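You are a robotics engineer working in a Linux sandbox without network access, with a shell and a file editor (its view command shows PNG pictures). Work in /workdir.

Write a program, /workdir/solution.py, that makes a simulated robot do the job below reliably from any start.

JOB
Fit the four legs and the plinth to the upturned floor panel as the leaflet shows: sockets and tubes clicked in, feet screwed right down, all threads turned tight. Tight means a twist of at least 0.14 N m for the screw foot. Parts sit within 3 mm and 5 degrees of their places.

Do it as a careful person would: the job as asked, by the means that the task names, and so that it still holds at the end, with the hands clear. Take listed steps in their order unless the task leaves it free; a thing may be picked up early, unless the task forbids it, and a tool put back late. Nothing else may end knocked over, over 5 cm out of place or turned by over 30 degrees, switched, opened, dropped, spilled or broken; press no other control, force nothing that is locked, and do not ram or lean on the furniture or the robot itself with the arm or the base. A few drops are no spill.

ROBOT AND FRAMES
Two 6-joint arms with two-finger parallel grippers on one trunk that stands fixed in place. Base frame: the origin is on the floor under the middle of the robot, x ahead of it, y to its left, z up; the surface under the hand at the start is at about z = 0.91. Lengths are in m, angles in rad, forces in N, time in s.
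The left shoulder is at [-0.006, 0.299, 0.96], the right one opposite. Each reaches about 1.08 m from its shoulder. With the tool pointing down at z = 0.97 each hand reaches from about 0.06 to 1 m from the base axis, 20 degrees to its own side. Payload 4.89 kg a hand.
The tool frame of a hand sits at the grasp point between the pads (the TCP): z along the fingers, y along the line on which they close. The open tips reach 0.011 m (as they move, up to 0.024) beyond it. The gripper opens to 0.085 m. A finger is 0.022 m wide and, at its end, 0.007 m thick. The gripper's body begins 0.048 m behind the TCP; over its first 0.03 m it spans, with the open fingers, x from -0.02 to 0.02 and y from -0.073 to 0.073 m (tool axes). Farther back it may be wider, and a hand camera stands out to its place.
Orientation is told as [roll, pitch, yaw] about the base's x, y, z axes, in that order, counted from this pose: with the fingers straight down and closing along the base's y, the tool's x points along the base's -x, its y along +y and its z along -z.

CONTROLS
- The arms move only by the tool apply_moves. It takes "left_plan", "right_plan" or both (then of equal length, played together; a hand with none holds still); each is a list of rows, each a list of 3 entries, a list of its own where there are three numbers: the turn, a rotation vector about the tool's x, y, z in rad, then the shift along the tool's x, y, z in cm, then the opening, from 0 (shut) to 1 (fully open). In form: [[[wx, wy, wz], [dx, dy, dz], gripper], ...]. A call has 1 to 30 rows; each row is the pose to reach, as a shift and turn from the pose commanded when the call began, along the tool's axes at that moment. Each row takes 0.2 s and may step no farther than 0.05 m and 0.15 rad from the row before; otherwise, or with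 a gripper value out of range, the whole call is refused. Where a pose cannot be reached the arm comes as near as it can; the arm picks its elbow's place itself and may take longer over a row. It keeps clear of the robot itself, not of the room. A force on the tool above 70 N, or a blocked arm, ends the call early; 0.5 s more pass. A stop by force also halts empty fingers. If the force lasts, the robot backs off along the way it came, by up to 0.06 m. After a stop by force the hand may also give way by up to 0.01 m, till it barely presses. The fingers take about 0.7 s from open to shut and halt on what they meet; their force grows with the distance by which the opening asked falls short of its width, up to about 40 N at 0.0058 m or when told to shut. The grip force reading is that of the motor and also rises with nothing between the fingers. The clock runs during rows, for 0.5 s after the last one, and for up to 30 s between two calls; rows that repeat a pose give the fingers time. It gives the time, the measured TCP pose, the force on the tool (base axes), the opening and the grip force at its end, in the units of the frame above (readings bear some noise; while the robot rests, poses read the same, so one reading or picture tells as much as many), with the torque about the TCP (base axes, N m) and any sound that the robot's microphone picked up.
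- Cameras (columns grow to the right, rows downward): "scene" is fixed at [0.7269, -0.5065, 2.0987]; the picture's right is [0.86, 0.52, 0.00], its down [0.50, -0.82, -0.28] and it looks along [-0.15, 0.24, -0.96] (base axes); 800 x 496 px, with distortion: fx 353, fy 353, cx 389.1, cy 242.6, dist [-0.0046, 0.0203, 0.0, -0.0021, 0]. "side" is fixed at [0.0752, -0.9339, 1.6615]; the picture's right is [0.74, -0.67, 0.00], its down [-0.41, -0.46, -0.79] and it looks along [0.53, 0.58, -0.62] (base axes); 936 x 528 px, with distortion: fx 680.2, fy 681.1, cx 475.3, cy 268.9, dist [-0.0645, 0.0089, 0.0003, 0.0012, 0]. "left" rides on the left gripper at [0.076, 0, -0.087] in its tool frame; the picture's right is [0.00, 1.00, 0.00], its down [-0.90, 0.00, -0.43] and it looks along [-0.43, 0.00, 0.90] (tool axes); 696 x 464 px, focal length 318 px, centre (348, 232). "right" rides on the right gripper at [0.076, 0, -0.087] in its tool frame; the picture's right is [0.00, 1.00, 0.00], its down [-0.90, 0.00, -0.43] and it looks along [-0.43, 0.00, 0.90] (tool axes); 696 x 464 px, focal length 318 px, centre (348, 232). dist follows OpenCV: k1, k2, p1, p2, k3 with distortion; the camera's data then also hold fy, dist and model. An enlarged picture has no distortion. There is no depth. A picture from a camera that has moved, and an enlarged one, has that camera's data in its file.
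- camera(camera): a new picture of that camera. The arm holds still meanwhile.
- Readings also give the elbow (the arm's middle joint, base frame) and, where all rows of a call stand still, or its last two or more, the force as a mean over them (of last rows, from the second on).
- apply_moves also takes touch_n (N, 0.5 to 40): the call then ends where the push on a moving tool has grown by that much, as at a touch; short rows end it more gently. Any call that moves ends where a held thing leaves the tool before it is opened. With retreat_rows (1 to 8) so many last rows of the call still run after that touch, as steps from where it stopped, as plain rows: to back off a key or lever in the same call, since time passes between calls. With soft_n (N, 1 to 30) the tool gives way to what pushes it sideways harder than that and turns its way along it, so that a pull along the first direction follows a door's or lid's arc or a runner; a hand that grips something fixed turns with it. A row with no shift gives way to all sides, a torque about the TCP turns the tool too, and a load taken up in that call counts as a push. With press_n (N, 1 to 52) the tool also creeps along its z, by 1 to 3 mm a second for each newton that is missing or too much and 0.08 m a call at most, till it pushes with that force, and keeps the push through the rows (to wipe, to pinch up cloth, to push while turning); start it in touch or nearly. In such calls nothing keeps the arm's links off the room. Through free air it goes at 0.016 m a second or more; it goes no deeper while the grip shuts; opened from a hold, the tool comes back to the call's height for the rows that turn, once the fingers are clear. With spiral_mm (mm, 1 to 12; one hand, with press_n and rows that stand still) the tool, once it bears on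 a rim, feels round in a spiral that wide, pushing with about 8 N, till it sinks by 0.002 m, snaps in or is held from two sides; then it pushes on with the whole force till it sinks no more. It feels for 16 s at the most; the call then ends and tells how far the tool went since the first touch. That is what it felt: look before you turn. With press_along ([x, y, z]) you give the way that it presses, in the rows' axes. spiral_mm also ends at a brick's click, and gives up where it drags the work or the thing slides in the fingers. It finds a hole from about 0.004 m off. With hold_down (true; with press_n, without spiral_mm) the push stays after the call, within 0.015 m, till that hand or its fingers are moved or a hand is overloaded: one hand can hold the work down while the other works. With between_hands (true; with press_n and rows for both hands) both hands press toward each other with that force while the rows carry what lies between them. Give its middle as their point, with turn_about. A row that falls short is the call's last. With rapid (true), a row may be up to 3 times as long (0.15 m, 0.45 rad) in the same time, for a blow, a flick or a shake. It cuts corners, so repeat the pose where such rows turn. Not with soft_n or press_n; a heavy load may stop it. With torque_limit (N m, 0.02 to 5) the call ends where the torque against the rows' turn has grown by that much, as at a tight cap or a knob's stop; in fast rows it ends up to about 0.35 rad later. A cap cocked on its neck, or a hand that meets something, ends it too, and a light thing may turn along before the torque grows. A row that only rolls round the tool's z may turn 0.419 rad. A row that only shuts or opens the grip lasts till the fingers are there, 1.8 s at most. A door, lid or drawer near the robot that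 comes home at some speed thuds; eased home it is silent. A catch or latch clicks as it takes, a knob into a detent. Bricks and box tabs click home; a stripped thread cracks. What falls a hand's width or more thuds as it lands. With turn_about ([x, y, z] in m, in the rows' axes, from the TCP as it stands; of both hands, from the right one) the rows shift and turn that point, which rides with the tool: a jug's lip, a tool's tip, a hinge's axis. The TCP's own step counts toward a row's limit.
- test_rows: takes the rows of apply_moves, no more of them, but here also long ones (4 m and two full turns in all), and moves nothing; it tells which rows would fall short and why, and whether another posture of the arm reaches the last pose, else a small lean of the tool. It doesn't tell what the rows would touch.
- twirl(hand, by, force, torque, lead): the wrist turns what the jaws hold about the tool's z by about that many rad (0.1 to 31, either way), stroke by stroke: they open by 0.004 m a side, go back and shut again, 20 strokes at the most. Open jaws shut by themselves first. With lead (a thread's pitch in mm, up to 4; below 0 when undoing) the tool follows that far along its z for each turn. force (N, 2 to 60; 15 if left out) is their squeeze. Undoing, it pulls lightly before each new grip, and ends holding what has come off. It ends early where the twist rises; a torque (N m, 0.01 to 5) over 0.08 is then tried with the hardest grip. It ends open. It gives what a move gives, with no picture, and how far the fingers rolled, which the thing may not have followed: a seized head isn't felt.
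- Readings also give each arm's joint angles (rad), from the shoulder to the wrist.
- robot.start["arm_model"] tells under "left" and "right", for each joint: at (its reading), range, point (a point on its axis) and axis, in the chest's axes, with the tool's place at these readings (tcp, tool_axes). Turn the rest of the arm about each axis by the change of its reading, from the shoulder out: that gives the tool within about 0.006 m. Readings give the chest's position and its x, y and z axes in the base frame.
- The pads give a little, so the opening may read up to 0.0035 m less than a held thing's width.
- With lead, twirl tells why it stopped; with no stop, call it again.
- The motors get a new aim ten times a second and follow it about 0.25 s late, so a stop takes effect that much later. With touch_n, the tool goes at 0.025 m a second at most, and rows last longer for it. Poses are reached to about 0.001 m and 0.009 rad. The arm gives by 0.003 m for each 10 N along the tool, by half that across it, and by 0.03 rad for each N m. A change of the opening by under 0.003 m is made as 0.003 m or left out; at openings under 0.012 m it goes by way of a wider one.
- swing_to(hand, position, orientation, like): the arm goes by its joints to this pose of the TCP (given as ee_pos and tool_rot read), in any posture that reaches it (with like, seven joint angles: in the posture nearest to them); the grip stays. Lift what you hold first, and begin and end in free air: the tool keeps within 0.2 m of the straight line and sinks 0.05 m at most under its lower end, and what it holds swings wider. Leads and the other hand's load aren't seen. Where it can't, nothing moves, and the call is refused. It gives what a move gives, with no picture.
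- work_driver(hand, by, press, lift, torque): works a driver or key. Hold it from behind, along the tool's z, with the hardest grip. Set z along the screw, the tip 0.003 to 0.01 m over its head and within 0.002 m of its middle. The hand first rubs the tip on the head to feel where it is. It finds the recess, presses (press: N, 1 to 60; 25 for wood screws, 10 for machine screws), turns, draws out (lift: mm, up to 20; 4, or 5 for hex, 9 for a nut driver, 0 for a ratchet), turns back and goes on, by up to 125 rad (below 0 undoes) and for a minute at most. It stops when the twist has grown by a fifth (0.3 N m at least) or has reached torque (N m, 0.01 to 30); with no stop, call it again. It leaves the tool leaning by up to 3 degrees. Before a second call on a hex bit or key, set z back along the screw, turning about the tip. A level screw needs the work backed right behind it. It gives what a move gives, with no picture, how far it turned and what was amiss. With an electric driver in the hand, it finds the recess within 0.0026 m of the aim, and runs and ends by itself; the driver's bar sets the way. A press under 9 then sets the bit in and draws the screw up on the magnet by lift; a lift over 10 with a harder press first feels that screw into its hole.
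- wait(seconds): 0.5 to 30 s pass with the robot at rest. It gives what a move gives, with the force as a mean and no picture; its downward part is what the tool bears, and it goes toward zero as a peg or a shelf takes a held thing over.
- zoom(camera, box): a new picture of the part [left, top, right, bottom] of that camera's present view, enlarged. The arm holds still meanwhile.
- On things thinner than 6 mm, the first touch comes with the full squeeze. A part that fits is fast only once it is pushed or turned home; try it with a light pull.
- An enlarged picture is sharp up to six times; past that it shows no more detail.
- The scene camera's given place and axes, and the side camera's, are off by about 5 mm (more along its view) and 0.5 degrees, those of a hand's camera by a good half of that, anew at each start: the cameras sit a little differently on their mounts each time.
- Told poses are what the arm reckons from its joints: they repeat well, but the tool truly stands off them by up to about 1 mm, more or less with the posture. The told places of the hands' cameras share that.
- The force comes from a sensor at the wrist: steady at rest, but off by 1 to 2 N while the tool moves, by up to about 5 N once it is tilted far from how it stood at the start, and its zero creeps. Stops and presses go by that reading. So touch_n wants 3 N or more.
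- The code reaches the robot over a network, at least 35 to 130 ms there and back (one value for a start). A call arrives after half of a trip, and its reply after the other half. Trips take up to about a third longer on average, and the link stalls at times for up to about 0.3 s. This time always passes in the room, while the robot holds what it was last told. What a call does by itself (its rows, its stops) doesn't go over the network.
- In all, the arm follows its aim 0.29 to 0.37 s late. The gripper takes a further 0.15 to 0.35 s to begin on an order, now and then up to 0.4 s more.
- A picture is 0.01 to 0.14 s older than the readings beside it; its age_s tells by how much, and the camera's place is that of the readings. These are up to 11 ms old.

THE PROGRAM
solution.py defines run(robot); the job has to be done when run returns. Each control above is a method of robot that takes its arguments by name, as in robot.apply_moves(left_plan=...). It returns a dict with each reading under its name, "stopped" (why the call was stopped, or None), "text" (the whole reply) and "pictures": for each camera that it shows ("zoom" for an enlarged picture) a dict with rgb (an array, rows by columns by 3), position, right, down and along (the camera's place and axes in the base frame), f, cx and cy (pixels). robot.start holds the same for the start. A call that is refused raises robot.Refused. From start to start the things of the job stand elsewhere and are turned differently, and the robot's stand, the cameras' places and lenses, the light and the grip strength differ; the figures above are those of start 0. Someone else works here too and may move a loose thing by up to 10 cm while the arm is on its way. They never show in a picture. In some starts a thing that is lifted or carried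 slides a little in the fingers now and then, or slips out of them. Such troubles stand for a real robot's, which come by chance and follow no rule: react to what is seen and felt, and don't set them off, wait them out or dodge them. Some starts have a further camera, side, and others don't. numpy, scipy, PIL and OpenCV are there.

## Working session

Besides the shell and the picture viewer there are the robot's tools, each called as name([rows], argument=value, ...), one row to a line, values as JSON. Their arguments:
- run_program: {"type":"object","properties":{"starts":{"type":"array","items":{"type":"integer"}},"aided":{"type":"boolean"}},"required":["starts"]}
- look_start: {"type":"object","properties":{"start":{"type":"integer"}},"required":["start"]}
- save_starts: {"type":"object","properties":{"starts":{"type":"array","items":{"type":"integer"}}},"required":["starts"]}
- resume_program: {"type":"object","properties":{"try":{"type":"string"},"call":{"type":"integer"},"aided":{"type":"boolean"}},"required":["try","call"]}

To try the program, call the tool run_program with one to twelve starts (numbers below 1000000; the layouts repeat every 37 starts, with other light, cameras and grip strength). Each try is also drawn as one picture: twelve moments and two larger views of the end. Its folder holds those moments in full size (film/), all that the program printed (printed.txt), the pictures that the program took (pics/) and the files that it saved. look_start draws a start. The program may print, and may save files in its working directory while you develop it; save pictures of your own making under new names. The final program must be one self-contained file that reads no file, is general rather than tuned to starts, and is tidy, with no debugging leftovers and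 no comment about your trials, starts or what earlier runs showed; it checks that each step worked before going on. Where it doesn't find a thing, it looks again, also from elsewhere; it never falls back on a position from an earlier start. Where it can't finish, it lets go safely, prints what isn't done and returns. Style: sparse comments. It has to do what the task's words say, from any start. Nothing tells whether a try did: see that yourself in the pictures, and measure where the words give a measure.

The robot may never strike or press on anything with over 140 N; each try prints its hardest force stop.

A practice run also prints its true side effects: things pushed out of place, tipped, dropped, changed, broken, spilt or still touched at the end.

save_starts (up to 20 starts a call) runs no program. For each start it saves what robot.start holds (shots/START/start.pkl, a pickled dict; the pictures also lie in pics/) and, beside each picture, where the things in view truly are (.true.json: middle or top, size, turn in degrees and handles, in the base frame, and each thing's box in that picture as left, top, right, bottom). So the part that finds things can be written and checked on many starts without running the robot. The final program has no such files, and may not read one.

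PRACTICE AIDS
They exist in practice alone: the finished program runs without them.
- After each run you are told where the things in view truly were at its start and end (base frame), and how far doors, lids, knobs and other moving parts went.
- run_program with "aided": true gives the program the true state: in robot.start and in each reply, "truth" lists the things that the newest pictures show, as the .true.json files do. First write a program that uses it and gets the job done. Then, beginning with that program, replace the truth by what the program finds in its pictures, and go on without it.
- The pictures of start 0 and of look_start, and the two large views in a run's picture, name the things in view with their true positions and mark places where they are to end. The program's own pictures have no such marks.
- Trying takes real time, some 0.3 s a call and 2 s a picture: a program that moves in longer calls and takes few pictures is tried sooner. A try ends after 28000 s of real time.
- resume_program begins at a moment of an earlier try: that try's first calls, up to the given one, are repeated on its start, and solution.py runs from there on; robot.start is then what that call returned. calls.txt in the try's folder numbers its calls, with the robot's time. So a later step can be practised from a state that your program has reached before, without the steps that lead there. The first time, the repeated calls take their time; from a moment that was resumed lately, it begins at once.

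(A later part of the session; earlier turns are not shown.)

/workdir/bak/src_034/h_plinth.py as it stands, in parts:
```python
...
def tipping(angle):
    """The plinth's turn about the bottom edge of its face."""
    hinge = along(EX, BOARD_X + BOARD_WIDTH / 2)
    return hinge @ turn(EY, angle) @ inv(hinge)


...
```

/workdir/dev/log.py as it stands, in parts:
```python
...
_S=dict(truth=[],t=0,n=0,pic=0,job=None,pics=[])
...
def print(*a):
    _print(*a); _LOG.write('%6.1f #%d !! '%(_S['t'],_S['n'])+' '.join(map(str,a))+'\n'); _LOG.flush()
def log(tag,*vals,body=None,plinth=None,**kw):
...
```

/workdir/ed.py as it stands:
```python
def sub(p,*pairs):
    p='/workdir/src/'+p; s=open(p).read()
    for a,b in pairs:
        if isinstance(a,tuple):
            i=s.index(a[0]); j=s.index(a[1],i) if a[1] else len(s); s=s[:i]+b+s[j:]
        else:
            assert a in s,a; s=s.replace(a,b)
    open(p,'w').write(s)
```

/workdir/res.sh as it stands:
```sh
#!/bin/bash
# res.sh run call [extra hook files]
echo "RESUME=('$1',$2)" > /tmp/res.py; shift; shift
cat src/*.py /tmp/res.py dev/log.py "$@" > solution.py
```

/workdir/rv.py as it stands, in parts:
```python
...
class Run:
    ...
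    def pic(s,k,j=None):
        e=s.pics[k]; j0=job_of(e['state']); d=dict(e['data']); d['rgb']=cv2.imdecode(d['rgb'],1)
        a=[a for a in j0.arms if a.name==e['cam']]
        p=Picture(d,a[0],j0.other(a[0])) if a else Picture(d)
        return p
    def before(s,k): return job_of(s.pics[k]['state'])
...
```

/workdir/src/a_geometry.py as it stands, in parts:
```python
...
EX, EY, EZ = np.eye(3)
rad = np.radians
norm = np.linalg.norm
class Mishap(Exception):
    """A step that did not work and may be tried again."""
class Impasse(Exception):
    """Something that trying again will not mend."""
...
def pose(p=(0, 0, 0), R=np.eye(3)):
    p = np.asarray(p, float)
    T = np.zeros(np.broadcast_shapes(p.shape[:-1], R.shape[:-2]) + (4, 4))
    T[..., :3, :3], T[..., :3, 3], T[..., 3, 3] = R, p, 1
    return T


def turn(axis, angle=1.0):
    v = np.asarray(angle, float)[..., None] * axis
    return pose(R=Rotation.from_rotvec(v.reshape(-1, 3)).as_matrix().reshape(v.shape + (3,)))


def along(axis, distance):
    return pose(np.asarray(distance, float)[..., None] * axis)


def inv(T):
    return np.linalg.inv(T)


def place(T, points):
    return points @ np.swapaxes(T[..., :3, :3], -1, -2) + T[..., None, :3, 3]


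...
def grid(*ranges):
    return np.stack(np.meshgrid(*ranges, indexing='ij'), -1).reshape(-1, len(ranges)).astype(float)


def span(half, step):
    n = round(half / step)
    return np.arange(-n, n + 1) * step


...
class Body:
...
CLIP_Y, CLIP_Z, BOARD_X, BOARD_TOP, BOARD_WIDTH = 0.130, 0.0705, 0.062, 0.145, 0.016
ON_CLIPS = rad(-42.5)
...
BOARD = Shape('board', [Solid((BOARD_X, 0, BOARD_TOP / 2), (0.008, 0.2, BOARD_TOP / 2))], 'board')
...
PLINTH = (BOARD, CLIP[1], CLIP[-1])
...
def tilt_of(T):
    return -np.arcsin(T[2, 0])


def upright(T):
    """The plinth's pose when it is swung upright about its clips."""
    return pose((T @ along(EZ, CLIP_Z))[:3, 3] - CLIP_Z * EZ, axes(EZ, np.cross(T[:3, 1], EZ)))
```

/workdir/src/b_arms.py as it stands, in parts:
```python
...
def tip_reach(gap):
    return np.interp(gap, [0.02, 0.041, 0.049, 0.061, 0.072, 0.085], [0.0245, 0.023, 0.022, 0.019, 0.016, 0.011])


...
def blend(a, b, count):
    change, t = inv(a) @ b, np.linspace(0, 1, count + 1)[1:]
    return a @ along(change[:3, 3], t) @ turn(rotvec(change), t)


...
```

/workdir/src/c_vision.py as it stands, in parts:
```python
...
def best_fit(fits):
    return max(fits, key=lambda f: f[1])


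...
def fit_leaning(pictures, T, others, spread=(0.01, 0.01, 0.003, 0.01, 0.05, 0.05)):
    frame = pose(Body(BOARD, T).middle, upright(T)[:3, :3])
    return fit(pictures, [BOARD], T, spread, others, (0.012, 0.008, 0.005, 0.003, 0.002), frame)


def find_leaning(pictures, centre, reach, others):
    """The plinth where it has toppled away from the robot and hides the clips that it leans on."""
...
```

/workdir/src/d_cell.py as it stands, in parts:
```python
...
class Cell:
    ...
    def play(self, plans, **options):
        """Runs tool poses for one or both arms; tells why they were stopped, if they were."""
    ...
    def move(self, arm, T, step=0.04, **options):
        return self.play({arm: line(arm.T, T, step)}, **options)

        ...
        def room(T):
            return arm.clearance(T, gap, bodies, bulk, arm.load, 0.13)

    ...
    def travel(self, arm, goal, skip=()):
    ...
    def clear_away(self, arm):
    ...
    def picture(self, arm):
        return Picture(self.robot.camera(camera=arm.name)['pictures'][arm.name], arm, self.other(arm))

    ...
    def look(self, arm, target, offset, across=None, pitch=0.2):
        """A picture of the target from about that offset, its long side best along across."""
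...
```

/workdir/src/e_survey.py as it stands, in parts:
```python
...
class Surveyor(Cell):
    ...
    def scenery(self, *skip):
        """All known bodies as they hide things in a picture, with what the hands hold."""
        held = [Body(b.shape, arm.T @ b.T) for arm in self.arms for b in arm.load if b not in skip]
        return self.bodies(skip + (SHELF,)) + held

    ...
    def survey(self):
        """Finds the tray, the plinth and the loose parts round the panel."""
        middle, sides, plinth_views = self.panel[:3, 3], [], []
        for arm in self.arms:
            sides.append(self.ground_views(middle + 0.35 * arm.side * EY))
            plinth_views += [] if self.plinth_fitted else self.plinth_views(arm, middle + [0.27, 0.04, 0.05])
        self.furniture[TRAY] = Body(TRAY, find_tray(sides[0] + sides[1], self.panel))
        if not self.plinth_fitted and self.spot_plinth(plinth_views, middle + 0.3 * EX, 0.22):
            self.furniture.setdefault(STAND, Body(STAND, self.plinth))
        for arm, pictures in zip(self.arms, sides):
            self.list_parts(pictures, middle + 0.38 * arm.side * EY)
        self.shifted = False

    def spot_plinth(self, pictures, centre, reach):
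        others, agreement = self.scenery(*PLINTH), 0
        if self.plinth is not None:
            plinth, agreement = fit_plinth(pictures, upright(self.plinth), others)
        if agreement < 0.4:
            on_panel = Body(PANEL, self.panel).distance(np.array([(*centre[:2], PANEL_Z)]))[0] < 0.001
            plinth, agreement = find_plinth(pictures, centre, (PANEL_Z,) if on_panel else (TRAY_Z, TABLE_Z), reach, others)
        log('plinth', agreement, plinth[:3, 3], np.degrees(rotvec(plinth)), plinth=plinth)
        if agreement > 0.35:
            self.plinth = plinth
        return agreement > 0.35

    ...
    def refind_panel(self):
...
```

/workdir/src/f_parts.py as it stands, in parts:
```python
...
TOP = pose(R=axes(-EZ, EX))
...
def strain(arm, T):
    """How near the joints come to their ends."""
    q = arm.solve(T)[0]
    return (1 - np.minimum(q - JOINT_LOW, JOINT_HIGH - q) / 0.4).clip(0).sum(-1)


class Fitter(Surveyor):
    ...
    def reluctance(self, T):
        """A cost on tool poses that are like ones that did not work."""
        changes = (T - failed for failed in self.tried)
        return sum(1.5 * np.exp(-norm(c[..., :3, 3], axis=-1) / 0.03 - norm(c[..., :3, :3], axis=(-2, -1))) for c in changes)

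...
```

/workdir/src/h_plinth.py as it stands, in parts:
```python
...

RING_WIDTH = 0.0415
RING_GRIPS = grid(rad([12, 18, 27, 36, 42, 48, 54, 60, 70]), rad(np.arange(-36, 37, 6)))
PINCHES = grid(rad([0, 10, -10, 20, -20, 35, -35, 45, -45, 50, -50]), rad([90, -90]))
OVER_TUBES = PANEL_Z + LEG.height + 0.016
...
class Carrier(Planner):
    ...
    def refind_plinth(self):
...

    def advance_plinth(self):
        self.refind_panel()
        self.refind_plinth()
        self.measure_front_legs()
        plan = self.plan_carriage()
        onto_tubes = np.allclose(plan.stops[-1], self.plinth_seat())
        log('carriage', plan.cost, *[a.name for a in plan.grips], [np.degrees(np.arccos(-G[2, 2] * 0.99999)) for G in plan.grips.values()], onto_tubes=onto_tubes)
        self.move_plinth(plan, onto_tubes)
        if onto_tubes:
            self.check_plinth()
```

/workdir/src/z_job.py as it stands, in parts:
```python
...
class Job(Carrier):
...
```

```bash
cd /workdir && python3 - <<'E'
from ed import sub
sub('h_plinth.py',
('''    def advance_plinth(self):
        self.refind_panel()
        self.refind_plinth()
''','''    def plan_raising(self):
        """The arm and the pose in which its shut fingertips lie on the top edge of the leaning plinth."""
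        y, lean, yaw, roll = grid(span(0.16, 0.02), rad([44, 48, 52, 56, 60]), span(0.3, 0.15), [0, np.pi]).T
        G = turn(EZ, np.pi + yaw) @ turn(EY, -lean) @ TOP @ pose((0.011, 0, -tip_reach(0))) @ turn(EZ, roll)
        spots = self.plinth @ pose((BOARD_X, 0, BOARD_TOP)) @ along(EY, y)
        T = pose(spots[:, :3, 3], upright(self.plinth)[:3, :3]) @ G
        way = pose(np.array([0.02 * EZ, 0 * EZ, 0.03 * EZ + 0.14 * upright(self.plinth)[:3, 0]]))[:, None] @ T
        costs = np.array([np.where(self.room(arm, way, 0, PLINTH).min(0) > 0.01,
                                   strain(arm, T) + 6 * np.abs(y) + 5 * lean + 2 * np.abs(yaw) + self.reluctance(T), np.inf)
                          for arm in self.arms])
        if costs.min() == np.inf:
            raise Mishap('the leaning plinth is out of reach')
        side, best = np.unravel_index(costs.argmin(), costs.shape)
        log('raising', costs.min(), y[best], np.degrees(lean[best]), yaw[best], roll[best])
        return self.arms[side], T[best], spots[best, :3, 3]

    def raise_plinth(self):
        """Draws the leaning plinth upright by its top edge, watched by the other hand. It may slide at first."""
        arm, T, spot = self.plan_raising()
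        other, tip = self.other(arm), inv(T) @ pose(spot)
        self.tried.append(T)
        self.clear_away(other)
        arm.opening = 0
        self.travel(arm, along(EZ, 0.02) @ T)
        if not self.look(other, Body(BOARD, self.plinth).middle, np.array([-0.15, 0.3 * other.side, 0.25])):
            raise Mishap('the leaning plinth cannot be watched')
        self.move(arm, along(EZ, -0.004) @ T, 0.003, touch_n=3)
        for step in [0] + [0.008] * 30:
            ahead, up = self.plinth[:3, 0], self.plinth[:3, 2]
            self.play({arm: blend(arm.T, along(ahead, step) @ arm.T, 4)}, press_n=RAISE, press_along=(-up @ arm.T[:3, :3]).tolist())
            pictures, tilt = [self.picture(hand) for hand in self.arms], tilt_of(self.plinth)
            starts = (self.plinth @ inv(tipping(tilt)) @ tipping(tilt + step / BOARD_TOP),
                      along(upright(self.plinth)[:3, 0], 0.008) @ self.plinth)
            self.plinth, agreement = best_fit(fit_leaning(pictures, T, self.scenery(*PLINTH)) for T in starts)
            off_middle = (inv(self.plinth) @ arm.T @ tip)[0, 3] - BOARD_X
            log('step', agreement, np.degrees(tilt_of(self.plinth)), arm.force, 1e3 * off_middle, 1e3 * (self.plinth @ [BOARD_X, 0, 0, 1])[:3], plinth=self.plinth)
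            if agreement < 0.35 or off_middle > 0.012 or tilt_of(self.plinth) > -0.02:
                break
        self.move(arm, along(EZ, 0.03) @ arm.T, 0.003)
        if tilt_of(self.plinth) < -0.08:
            raise Mishap('the plinth did not come upright')

    def advance_plinth(self):
        self.refind_panel()
        self.refind_plinth()
        if tilt_of(self.plinth) < ON_CLIPS / 2:
            return self.raise_plinth()
'''),
('RING_WIDTH = 0.0415\n','RING_WIDTH = 0.0415\nRAISE = 9\n'))
sub('e_survey.py',
('''        log('plinth', agreement,''','''        if agreement <= 0.35:
            leaning, match = find_leaning(pictures, centre, reach, others)
            if match > 0.62:
                plinth, agreement = leaning, match
        log('plinth', agreement,'''),
('''        if not self.plinth_fitted and self.spot_plinth(plinth_views, middle + 0.3 * EX, 0.22):
''','''        if not self.plinth_fitted and self.spot_plinth(plinth_views, middle + 0.3 * EX, 0.22) and self.plinth[2, 2] > 0.99:
'''))
E
cat dev/nofeet.py; ./res.sh 036_start30 237 dev/nofeet.py
```

```text
_fa=Job.fit_all
Job.fit_all=lambda j,s: None if s is FOOT else _fa(j,s)
```

resume_program(try="036_start30", call=237, aided=true)

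```text
start 30: the program ran to its end; ended at 1933 s after 863 calls; force stops 0; side effects: none; picture: runs/039_start30/film.png
truly, at the start (base frame, m): unit floor panel middle [0.683, -0.11, 0.928], turned -91.0 degrees; plinth board middle [1.088, -0.121, 0.947], turned 84.0 degrees; leg socket middle [0.589, 0.152, 0.947], turned -91.0 degrees; leg socket middle [0.549, 0.26, 0.941], turned 112.0 degrees; leg socket middle [0.534, -0.376, 0.941], turned 52.0 degrees; leg socket middle [0.592, -0.513, 0.938], turned -135.0 degrees; leg tube middle [0.666, 0.149, 0.935], turned -82.0 degrees; leg tube middle [0.737, 0.283, 0.935], turned 97.0 degrees; leg tube middle [0.673, -0.34, 0.935], turned 176.0 degrees; leg tube middle [0.697, -0.419, 0.935], turned -12.0 degrees; screw foot middle [0.809, 0.148, 0.945], turned -91.0 degrees; screw foot middle [0.892, 0.295, 0.929], turned 146.0 degrees; screw foot middle [0.801, -0.372, 0.945], turned -91.0 degrees; screw foot middle [0.884, -0.469, 0.929], turned 86.0 degrees; leg parts board middle [0.683, -0.11, 0.925], turned -91.0 degrees
truly, at the end (base frame, m): unit floor panel middle [0.681, -0.11, 0.928], turned -91.0 degrees; plinth board middle [1.046, -0.107, 0.974], turned 66.0 degrees; leg socket middle [0.729, 0.019, 0.948], turned -126.0 degrees; leg socket middle [0.579, 0.022, 0.948], turned 78.0 degrees; leg socket middle [0.573, -0.238, 0.948], turned 60.0 degrees; leg socket middle [0.723, -0.241, 0.948], turned 142.0 degrees; leg tube middle [0.579, 0.022, 1.0], turned 43.0 degrees; leg tube middle [0.729, 0.019, 1.0], turned 149.0 degrees; leg tube middle [0.573, -0.238, 1.0], turned 152.0 degrees; leg tube middle [0.723, -0.241, 1.0], turned -149.0 degrees; screw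 foot middle [0.809, 0.148, 0.945], turned -91.0 degrees; screw foot middle [0.892, 0.295, 0.929], turned 146.0 degrees; screw foot middle [0.799, -0.372, 0.945], turned -91.0 degrees; screw foot middle [0.884, -0.469, 0.929], turned 86.0 degrees
Trying again: the plinth did not come upright.
Trying again: the plinth did not come upright.
Trying again: the plinth did not come upright.
Trying again: the plinth was not found standing.
Trying again: the plinth was not found standing.
Trying again: the plinth was not found standing.
Giving up: too many tries.
Not done: foot 1, foot 2, foot 3, foot 4, plinth.
end t=1933 calls 1100 pics 448 cpu 155
```

```bash
cd /workdir; cat runs/039_start30/log.txt | cut -c1-180 | head -70
```

```text
 543.0 #241 p2 panel 0.68 [-1.31, -0.42] PERR [0.4, 0.5]
 571.2 #252 p6 plinth 0.91 [1.06, -0.12, 0.87] [62.4, -2.9, 163.1] ERR [1.1, 0.2, -1.4] yaw 84.2/84.0 tilt 42
 571.2 #252 p6 raising 5.6 0.16 48.0 0.0 3.1
 590.7 #259 p9 step 0.89 -41.6 [4.4, -1.9, 7.1] -1.06 [1014.1, -113.9, 914.6] ERR [-0.1, -0.3, -0.4] yaw 84.3/84.0 tilt 42
 592.7 #262 p11 step 0.87 -41.5 [4.3, -3.2, 2.8] 1.42 [1011.0, -113.1, 914.6] ERR [-0.3, 0.4, -0.3] yaw 83.5/83.0 tilt 42
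 594.6 #265 p13 step 0.87 -41.5 [2.5, -2.6, 1.9] 6.0 [1008.2, -113.2, 914.5] ERR [-0.2, 0.4, -0.4] yaw 82.7/82.0 tilt 42
 596.6 #268 p15 step 0.87 -41.6 [1.0, -2.1, 1.4] 10.4 [1005.7, -112.9, 914.7] ERR [0.1, -0.3, -0.3] yaw 82.0/82.0 tilt 42
 598.6 #271 p17 step 0.85 -41.2 [0.8, -2.0, 1.2] 18.3 [1005.8, -112.6, 914.4] ERR [-0.0, 0.1, -0.1] yaw 82.1/82.0 tilt 42
 602.0 #272 p17 trouble 
 602.0 #272 !! Trying again: the plinth did not come upright.
 615.9 #279 p19 panel 0.69 [-0.23, -0.46] PERR [-1.0, 0.1]
 647.5 #290 p23 plinth 0.9 [1.05, -0.12, 0.87] [61.6, -4.2, 160.7] ERR [1.0, -0.2, -1.3] yaw 81.5/82.0 tilt 42
 647.5 #290 p23 raising 5.6 0.1 52.0 0.0 3.1
 669.8 #298 p26 step 0.82 -41.9 [4.4, -3.2, 5.3] 0.76 [1004.8, -113.1, 914.8] ERR [0.4, -0.6, -0.5] yaw 81.8/82.0 tilt 42
 671.8 #301 p28 step 0.83 -41.9 [4.8, -4.0, 3.8] 3.9 [1001.5, -112.7, 914.8] ERR [-0.0, -0.2, -0.6] yaw 81.0/81.0 tilt 42
 673.8 #304 p30 step 0.83 -41.8 [0.8, -2.5, 1.2] 8.1 [998.4, -112.2, 914.8] ERR [-0.4, -0.6, -0.4] yaw 80.3/80.0 tilt 42
 675.7 #307 p32 step 0.78 -44.7 [0.8, -2.5, 0.7] 17.0 [993.1, -111.5, 919.6] ERR [-4.1, 0.1, 0.6] yaw 80.4/80.0 tilt 42
 679.1 #308 p32 trouble 
 679.1 #308 !! Trying again: the plinth did not come upright.
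 692.7 #315 p34 panel 0.65 [-0.29, -0.02] PERR [-1.2, -0.4]
 722.2 #326 p38 plinth 0.93 [1.04, -0.12, 0.87] [60.9, -5.1, 159.2] ERR [0.6, -0.4, -1.2] yaw 79.7/80.0 tilt 42
 722.2 #326 p38 raising 5.5 0.16 44.0 0.0 3.1
 744.2 #334 p41 step 0.89 -41.4 [4.5, -4.0, 6.8] 0.1 [997.8, -111.6, 914.7] ERR [-0.2, -0.3, -0.1] yaw 80.3/80.0 tilt 42
 746.2 #337 p43 step 0.9 -39.2 [6.4, -2.8, 5.1] 0.9 [997.2, -111.7, 914.6] ERR [-0.1, -0.3, -0.4] yaw 80.1/80.0 tilt 39
 748.2 #340 p45 step 0.87 -35.5 [7.3, -1.6, 5.8] -0.01 [997.1, -111.4, 914.6] ERR [-0.5, 0.7, 0.1] yaw 80.1/80.0 tilt 36
 750.2 #343 p47 step 0.88 -33.0 [6.5, -1.3, 5.4] 1.43 [996.9, -111.4, 915.2] ERR [0.5, 0.0, -0.3] yaw 80.1/80.0 tilt 33
 752.2 #346 p49 step 0.9 -29.6 [5.8, -1.5, 5.5] 0.8 [996.8, -111.3, 915.2] ERR [-0.1, -0.2, 0.6] yaw 80.1/80.0 tilt 30
 754.2 #349 p51 step 0.9 -26.4 [5.8, 0.4, 6.2] 1.1 [996.9, -111.4, 914.9] ERR [0.3, 0.2, -0.1] yaw 80.1/80.0 tilt 26
 756.2 #352 p53 step 0.84 -23.6 [6.2, 1.6, 7.2] 1.85 [996.0, -111.4, 915.2] ERR [-0.0, -0.0, 0.2] yaw 80.3/80.0 tilt 23
 758.1 #355 p55 step 0.84 -20.4 [5.1, -0.1, 7.9] 1.91 [995.8, -111.1, 915.3] ERR [-0.2, -0.1, -0.5] yaw 80.4/80.0 tilt 20
 760.1 #358 p57 step 0.87 -17.1 [4.3, 0.4, 7.9] 1.56 [995.8, -111.0, 915.2] ERR [-0.6, 0.7, -0.4] yaw 80.4/80.0 tilt 17
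 762.1 #361 p59 step 0.86 -13.8 [4.0, 1.3, 7.5] 1.76 [995.7, -110.9, 915.2] ERR [-1.1, 0.5, 0.6] yaw 80.4/80.0 tilt 13
 764.1 #364 p61 step 0.82 -10.7 [3.9, 1.4, 7.6] 1.91 [995.9, -110.7, 914.7] ERR [-0.3, 0.2, -0.2] yaw 80.5/80.0 tilt 10
 766.1 #367 p63 step 0.8 -8.6 [3.7, 1.4, 9.4] 7.4 [997.3, -112.6, 911.0] ERR [2.8, -0.8, -4.3] yaw 80.6/80.0 tilt 7
 768.0 #370 p65 step 0.77 -6.1 [2.8, 2.3, 8.2] 9.4 [996.3, -112.6, 909.8] ERR [2.9, -1.1, -6.7] yaw 80.8/80.0 tilt 4
 770.0 #373 p67 step 0.81 -2.0 [2.0, 1.7, 8.8] 8.2 [998.8, -113.2, 908.5] ERR [3.5, -1.9, -7.2] yaw 80.5/80.0 tilt 1
 772.0 #376 p69 step 0.74 1.58 [1.9, 2.4, 9.9] 9.7 [1001.0, -113.9, 907.5] ERR [5.3, -2.7, -8.1] yaw 80.9/80.0 tilt 3
 785.0 #382 p71 panel 0.64 [-0.1, 0.18] PERR [-1.5, -0.4]
 814.1 #393 p75 plinth 0.91 [1.06, -0.13, 0.87] [60.5, -5.4, 158.7] ERR [1.2, -0.1, -1.1] yaw 79.1/79.0 tilt 42
 814.1 #393 p75 raising 6.2 0.16 44.0 0.0 0.0
 832.1 #400 p78 step 0.92 -42.6 [4.6, -1.5, 6.1] 0.95 [1012.8, -117.7, 914.4] ERR [0.2, -0.9, -1.9] yaw 78.8/79.0 tilt 42
 834.0 #403 p80 step 0.9 -42.3 [2.3, -2.0, 1.0] 1.47 [1009.3, -115.8, 914.2] ERR [0.3, -0.4, -1.7] yaw 77.8/78.0 tilt 42
 836.0 #406 p82 step 0.91 -42.5 [3.1, -2.6, 1.8] 6.1 [1005.9, -114.6, 914.2] ERR [-0.3, -0.3, -1.9] yaw 76.8/77.0 tilt 42
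 838.0 #409 p84 step 0.89 -39.1 [7.5, -1.4, 5.2] 5.9 [1006.0, -114.7, 914.0] ERR [-0.1, -0.8, -1.8] yaw 76.8/77.0 tilt 39
 840.0 #412 p86 step 0.89 -35.9 [6.8, -1.1, 5.0] 6.2 [1006.6, -114.9, 913.0] ERR [0.4, -1.5, -2.9] yaw 76.8/77.0 tilt 36
 842.0 #415 p88 step 0.88 -32.3 [7.0, 0.2, 5.9] 5.7 [1006.4, -114.6, 913.5] ERR [0.8, -0.5, -2.1] yaw 76.8/77.0 tilt 32
 844.0 #418 p90 step 0.87 -29.3 [6.2, -0.5, 6.4] 5.4 [1006.4, -114.9, 913.7] ERR [0.5, -1.1, -1.5] yaw 76.8/77.0 tilt 29
 846.0 #421 p92 step 0.87 -26.0 [5.9, 0.3, 5.5] 5.8 [1006.5, -115.0, 913.5] ERR [0.9, -1.4, -2.1] yaw 76.8/77.0 tilt 26
 848.0 #424 p94 step 0.86 -22.7 [5.2, 0.5, 5.8] 5.8 [1006.6, -115.0, 913.4] ERR [1.1, -0.6, -1.7] yaw 76.9/77.0 tilt 23
 849.9 #427 p96 step 0.87 -19.4 [5.2, 0.6, 7.6] 5.8 [1006.5, -115.3, 913.2] ERR [1.0, -0.9, -1.6] yaw 76.9/77.0 tilt 19
 851.9 #430 p98 step 0.86 -16.1 [4.8, 1.5, 7.0] 5.7 [1006.6, -115.3, 913.2] ERR [0.8, -1.0, -1.5] yaw 77.0/77.0 tilt 16
 853.9 #433 p100 step 0.8 -12.8 [4.0, 0.4, 7.4] 5.8 [1006.7, -115.4, 913.1] ERR [0.5, -1.1, -1.7] yaw 77.0/77.0 tilt 13
 855.9 #436 p102 step 0.77 -9.6 [4.0, 1.7, 7.5] 5.6 [1006.6, -115.3, 913.1] ERR [0.9, -1.1, -1.1] yaw 77.1/77.0 tilt 10
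 857.9 #439 p104 step 0.78 -6.3 [3.4, 1.7, 9.1] 5.6 [1006.4, -115.2, 913.2] ERR [1.0, -0.9, -1.5] yaw 77.2/77.0 tilt 6
 859.9 #442 p106 step 0.8 -3.4 [3.2, 2.4, 8.3] 5.7 [1006.1, -115.3, 912.7] ERR [0.3, -1.1, -1.9] yaw 77.3/77.0 tilt 3
 861.9 #445 p108 step 0.88 -0.11 [2.2, 2.1, 7.9] 5.4 [1005.8, -115.6, 913.0] ERR [1.0, -1.2, -1.6] yaw 77.3/77.0 tilt 1
 875.1 #451 p110 panel 0.66 [1.98, -0.87] PERR [-1.6, -0.2]
 907.0 #464 p114 plinth 0.91 [1.07, -0.13, 0.87] [59.0, -7.7, 154.8] ERR [1.2, -0.3, -1.4] yaw 74.8/75.0 tilt 42
 907.0 #464 p114 raising 6.7 0.12 48.0 0.0 0.0
 925.9 #471 p117 step 0.9 -43.1 [4.4, -3.4, 4.8] 1.36 [1022.4, -113.6, 915.1] ERR [-0.3, -1.4, -1.8] yaw 74.4/74.0 tilt 42
 927.9 #474 p119 step 0.9 -42.9 [2.4, -3.2, 1.1] 3.0 [1018.7, -111.7, 914.8] ERR [-0.5, -0.9, -1.9] yaw 73.3/73.0 tilt 42
 929.9 #477 p121 step 0.9 -39.4 [7.1, -3.1, 5.0] 2.83 [1018.1, -111.6, 914.5] ERR [-0.1, -1.2, -1.7] yaw 73.0/73.0 tilt 38
 931.9 #480 p123 step 0.88 -36.3 [6.5, -3.0, 5.2] 2.61 [1018.1, -111.5, 914.4] ERR [0.1, -1.4, -2.1] yaw 73.0/73.0 tilt 35
 933.9 #483 p125 step 0.86 -32.8 [6.4, -1.7, 5.4] 2.39 [1018.1, -111.1, 914.4] ERR [-0.2, -1.2, -1.8] yaw 73.2/73.0 tilt 32
 935.9 #486 p127 step 0.85 -29.0 [7.2, -0.9, 6.5] 2.19 [1018.9, -111.5, 913.8] ERR [0.8, -0.6, -2.1] yaw 73.1/73.0 tilt 29
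 937.9 #489 p129 step 0.87 -25.8 [6.0, -0.2, 5.7] 1.97 [1018.9, -111.5, 913.7] ERR [0.2, -0.7, -1.7] yaw 73.1/73.0 tilt 26
 939.9 #492 p131 step 0.87 -22.4 [5.7, -0.5, 6.2] 1.71 [1018.9, -111.8, 913.6] ERR [0.2, -0.8, -1.1] yaw 73.1/74.0 tilt 22
 941.8 #495 p133 step 0.85 -19.1 [4.9, -0.8, 7.0] 2.12 [1019.0, -111.9, 913.2] ERR [0.3, -0.9, -2.2] yaw 73.1/74.0 tilt 19
 943.8 #498 p135 step 0.85 -15.7 [5.4, 0.3, 8.3] 1.99 [1019.2, -111.8, 913.0] ERR [1.2, -1.6, -2.3] yaw 73.2/74.0 tilt 16
 945.8 #501 p137 step 0.85 -12.4 [4.3, -0.2, 7.8] 2.0 [1019.2, -111.7, 913.0] ERR [0.8, -1.4, -1.4] yaw 73.4/74.0 tilt 12
```

```bash
cd /workdir && cat > t_rs.py <<'E'
from rv import *
r=Run('039_start30')
for lo,hi in ((40,69),(77,108)):
  for mode in ('both','watch'):
    T=r.before(lo).plinth; out=[]
    for k in range(lo,hi,2):
        ps=[r.pic(k),r.pic(k+1)]; j=r.before(k); use=ps if mode=='both' else ps[:1]; tilt=tilt_of(T)
        st=(T@inv(tipping(tilt))@tipping(tilt+.008/BOARD_TOP),along(upright(T)[:3,0],.008)@T)
        T,a=best_fit(fit_leaning(use,s,j.scenery(*PLINTH)) for s in st)
        c=[t for t in r.pics[k]['truth'] if t['name']=='plinth board'][0]; e=1e3*(place(T,np.array([[.0285,0,.0725]]))[0]-c['centre'])
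        out.append(f"{np.degrees(tilt_of(T)):.0f}/{c['tilt']} e{norm(e):.0f} r{np.degrees(T[2,1]):.1f}")
    print(mode,*out,sep=' | ')
E
python3 t_rs.py; python3 rv.py 039_start30 66 67 107 108
```

```text
both | -41/42 e0 r-0.2 | -39/39 e0 r-0.1 | -36/36 e1 r-0.0 | -33/33 e1 r-0.0 | -30/30 e1 r0.1 | -26/26 e0 r0.2 | -24/23 e0 r0.3 | -20/20 e1 r0.3 | -17/17 e1 r0.4 | -14/13 e1 r0.5 | -11/10 e0 r0.5 | -9/7 e5 r0.7 | -6/4 e7 r0.8 | -2/1 e8 r1.0 | 2/3 e10 r0.9
watch | -42/42 e1 r-0.1 | -40/39 e2 r0.0 | -37/36 e1 r0.1 | -34/33 e1 r0.3 | -30/30 e2 r0.4 | -27/26 e2 r0.1 | -23/23 e2 r0.2 | -20/20 e1 r0.3 | -17/17 e2 r0.4 | -14/13 e2 r0.5 | -10/10 e1 r0.6 | -7/7 e1 r0.8 | -4/4 e4 r0.5 | -1/1 e1 r1.0 | 2/3 e3 r1.2
both | -43/42 e2 r0.1 | -42/42 e2 r0.0 | -42/42 e2 r0.0 | -39/39 e2 r0.1 | -36/36 e3 r0.2 | -32/32 e2 r0.3 | -29/29 e2 r0.4 | -26/26 e3 r0.6 | -23/23 e2 r0.6 | -19/19 e2 r0.8 | -16/16 e2 r0.9 | -13/13 e2 r1.0 | -10/10 e2 r1.0 | -6/6 e2 r1.1 | -3/3 e2 r1.2 | -0/1 e2 r1.5
watch | -43/42 e2 r0.1 | -43/42 e2 r0.0 | -42/42 e2 r-0.1 | -40/39 e3 r0.2 | -37/36 e3 r0.2 | -33/32 e2 r0.3 | -30/29 e2 r0.5 | -27/26 e3 r0.6 | -23/23 e2 r0.6 | -20/19 e1 r0.4 | -16/16 e2 r0.3 | -13/13 e2 r0.5 | -10/10 e1 r0.6 | -7/6 e2 r0.8 | -4/3 e3 r0.5 | -0/1 e3 r1.2
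```

View /workdir/pics/m.png

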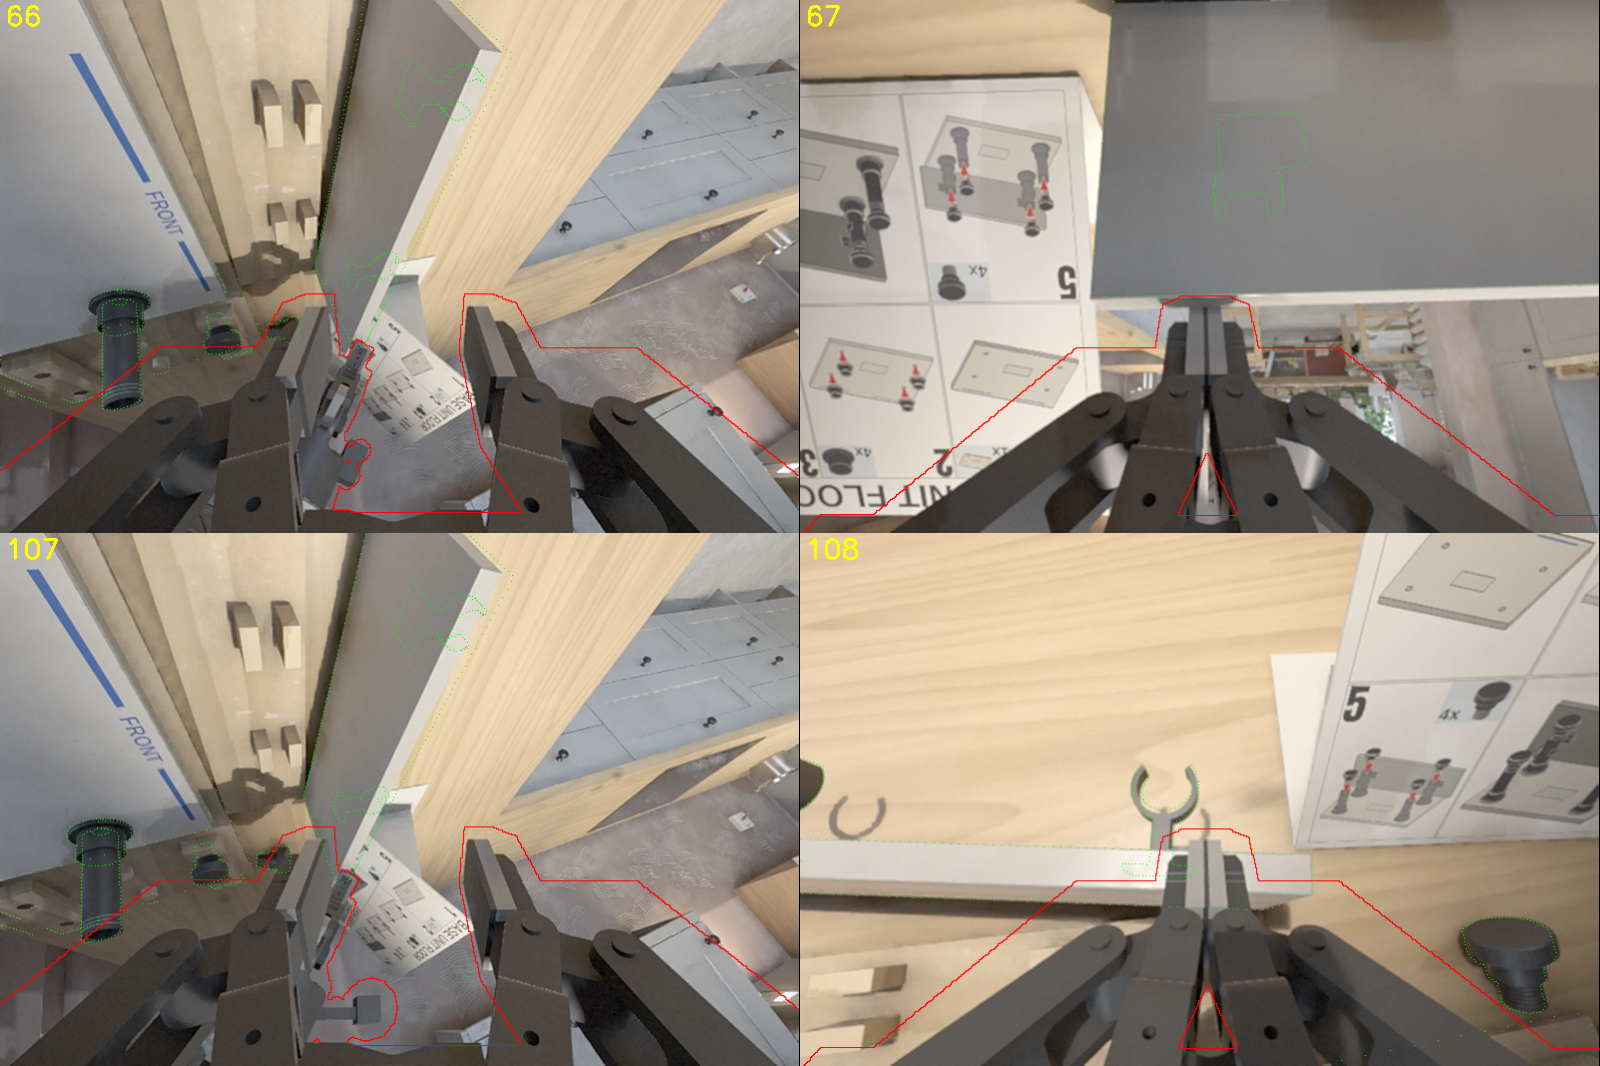

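```bash
cd /workdir && python3 - <<'E'
from ed import sub
sub('h_plinth.py',
(('    def plan_raising(self):','    def advance_plinth'),'''    def plan_raising(self):
        """The arm, its pose with the shut fingertips on the leaning plinth's top edge, and how far along that is."""
        y, lean, yaw, roll = grid(span(0.16, 0.02), rad([40, 44, 48, 52, 56]), span(0.3, 0.15), [0, np.pi]).T
        G = turn(EZ, np.pi + yaw) @ turn(EY, -lean) @ TOP @ pose((0.011, 0, -tip_reach(0))) @ turn(EZ, roll)
        level = upright(self.plinth)[:3, :3]
        T = pose(place(self.plinth, BOARD_X * EX + y[:, None] * EY + BOARD_TOP * EZ), level) @ G
        way = pose([0.02 * EZ, 0 * EZ, level @ [0.14, 0, 0.03]])[:, None] @ T
        cost = 6 * np.abs(y) + 8 * lean + 2 * np.abs(yaw) + self.reluctance(T)
        costs = np.array([np.where(self.room(arm, way, 0, PLINTH).min(0) > 0.01, cost + strain(arm, T), np.inf)
                          for arm in self.arms])
        if costs.min() == np.inf:
            raise Mishap('the leaning plinth is out of reach')
        side, best = np.unravel_index(costs.argmin(), costs.shape)
        log('raising', costs.min(), y[best], np.degrees(lean[best]), yaw[best], roll[best])
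        return self.arms[side], T[best], y[best]

    def draw_edge(self, arm, shift, force):
        """Shifts the fingertips that press on the plinth's top edge, and sees with the other hand how it follows."""
        shift, tilt = pose(upright(self.plinth)[:3, :3] @ shift), tilt_of(self.plinth)
        before, down = arm.T, -self.plinth[:3, 2] @ arm.T[:3, :3]
        self.play({arm: blend(arm.T, shift @ arm.T, 8)}, press_n=force, press_along=down.tolist())
        drawn = (arm.T - before)[:3, 3] @ self.plinth[:3, 0] / BOARD_TOP
        starts = (shift @ self.plinth, self.plinth @ inv(tipping(tilt)) @ tipping(tilt + drawn))
        pictures = [self.picture(self.other(arm))]
        self.plinth, agreement = best_fit(fit_leaning(pictures, T, self.scenery(*PLINTH)) for T in starts)
        tip = inv(self.plinth) @ arm.T @ [-0.011 * np.sign(arm.T[2, 0]), 0, tip_reach(0), 1]
        log('step', agreement, np.degrees([tilt_of(self.plinth), self.plinth[2, 1]]), arm.force, 1e3 * (tip[:3] - [BOARD_X, 0, BOARD_TOP]), 1e3 * (self.plinth @ [BOARD_X, 0, 0, 1])[:3], plinth=self.plinth)
        if agreement < 0.35 or tip[0] > BOARD_X + 0.012:
            raise Mishap('the fingertips came off the leaning plinth')

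    def raise_plinth(self):
        """Draws the leaning plinth upright, then lengthwise to bring it off any edge that it has ridden onto."""
        arm, T, y = self.plan_raising()
        other, drags = self.other(arm), 5
        self.tried.append(T)
        self.clear_away(other)
        arm.opening = 0
        self.travel(arm, along(EZ, 0.02) @ T)
        if not self.look(other, Body(BOARD, self.plinth).middle, np.array([-0.15, 0.3 * other.side, 0.25])):
            raise Mishap('the leaning plinth cannot be watched')
        self.move(arm, along(EZ, -0.004) @ T, 0.003, touch_n=3)
        self.draw_edge(arm, np.zeros(3), 9)
        for _ in range(40):
            lacking = (0.02 - tilt_of(self.plinth)) * BOARD_TOP
            if abs(lacking) > 0.005:
                self.draw_edge(arm, np.clip(lacking, -0.008, 0.008) * EX, 9)
            elif drags:
                self.draw_edge(arm, lacking * EX - np.copysign(0.008, y) * EY, 13)
                drags -= 1
            else:
                break
        self.move(arm, along(EZ, 0.03) @ arm.T, 0.002)

'''),
('RAISE = 9\n',''))
E
cat > dev/once.py <<'E'
_p=Job.persist
Job.persist=lambda j,s,d,m:_p(j,s,d,min(m,2))
_rp=Job.raise_plinth
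def _rp2(j):
    _S['rp']=_S.get('rp',0)+1
    if _S['rp']>2: raise Impasse('enough')
    _rp(j)
Job.raise_plinth=_rp2
E
./res.sh 036_start30 237 dev/nofeet.py dev/once.py
```

```text
(no output)
```

resume_program(try="036_start30", call=237, aided=true)

```text
start 30: the program ran to its end; ended at 827 s after 151 calls; force stops 0; side effects: none; picture: runs/040_start30/film.png
truly, at the start (base frame, m): unit floor panel middle [0.683, -0.11, 0.928], turned -91.0 degrees; plinth board middle [1.088, -0.121, 0.947], turned 84.0 degrees; leg socket middle [0.589, 0.152, 0.947], turned -91.0 degrees; leg socket middle [0.549, 0.26, 0.941], turned 112.0 degrees; leg socket middle [0.534, -0.376, 0.941], turned 52.0 degrees; leg socket middle [0.592, -0.513, 0.938], turned -135.0 degrees; leg tube middle [0.666, 0.149, 0.935], turned -82.0 degrees; leg tube middle [0.737, 0.283, 0.935], turned 97.0 degrees; leg tube middle [0.673, -0.34, 0.935], turned 176.0 degrees; leg tube middle [0.697, -0.419, 0.935], turned -12.0 degrees; screw foot middle [0.809, 0.148, 0.945], turned -91.0 degrees; screw foot middle [0.892, 0.295, 0.929], turned 146.0 degrees; screw foot middle [0.801, -0.372, 0.945], turned -91.0 degrees; screw foot middle [0.884, -0.469, 0.929], turned 86.0 degrees; leg parts board middle [0.683, -0.11, 0.925], turned -91.0 degrees
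truly, at the end (base frame, m): unit floor panel middle [0.682, -0.11, 0.928], turned -91.0 degrees; plinth board middle [1.1, -0.127, 0.947], turned 77.0 degrees; leg socket middle [0.729, 0.019, 0.948], turned -126.0 degrees; leg socket middle [0.579, 0.022, 0.948], turned 79.0 degrees; leg socket middle [0.575, -0.238, 0.948], turned 60.0 degrees; leg socket middle [0.724, -0.241, 0.948], turned 142.0 degrees; leg tube middle [0.579, 0.022, 1.0], turned 43.0 degrees; leg tube middle [0.729, 0.019, 1.0], turned 149.0 degrees; leg tube middle [0.575, -0.238, 1.0], turned 152.0 degrees; leg tube middle [0.724, -0.241, 1.0], turned -149.0 degrees; screw foot middle [0.809, 0.148, 0.945], turned -91.0 degrees; screw foot middle [0.892, 0.295, 0.929], turned 146.0 degrees; screw foot middle [0.801, -0.372, 0.945], turned -91.0 degrees; screw foot middle [0.884, -0.469, 0.929], turned 86.0 degrees
Trying again: the fingertips came off the leaning plinth.
Giving up: enough.
Not done: foot 1, foot 2, foot 3, foot 4, plinth.
end t=826 calls 388 pics 66 cpu 23
```

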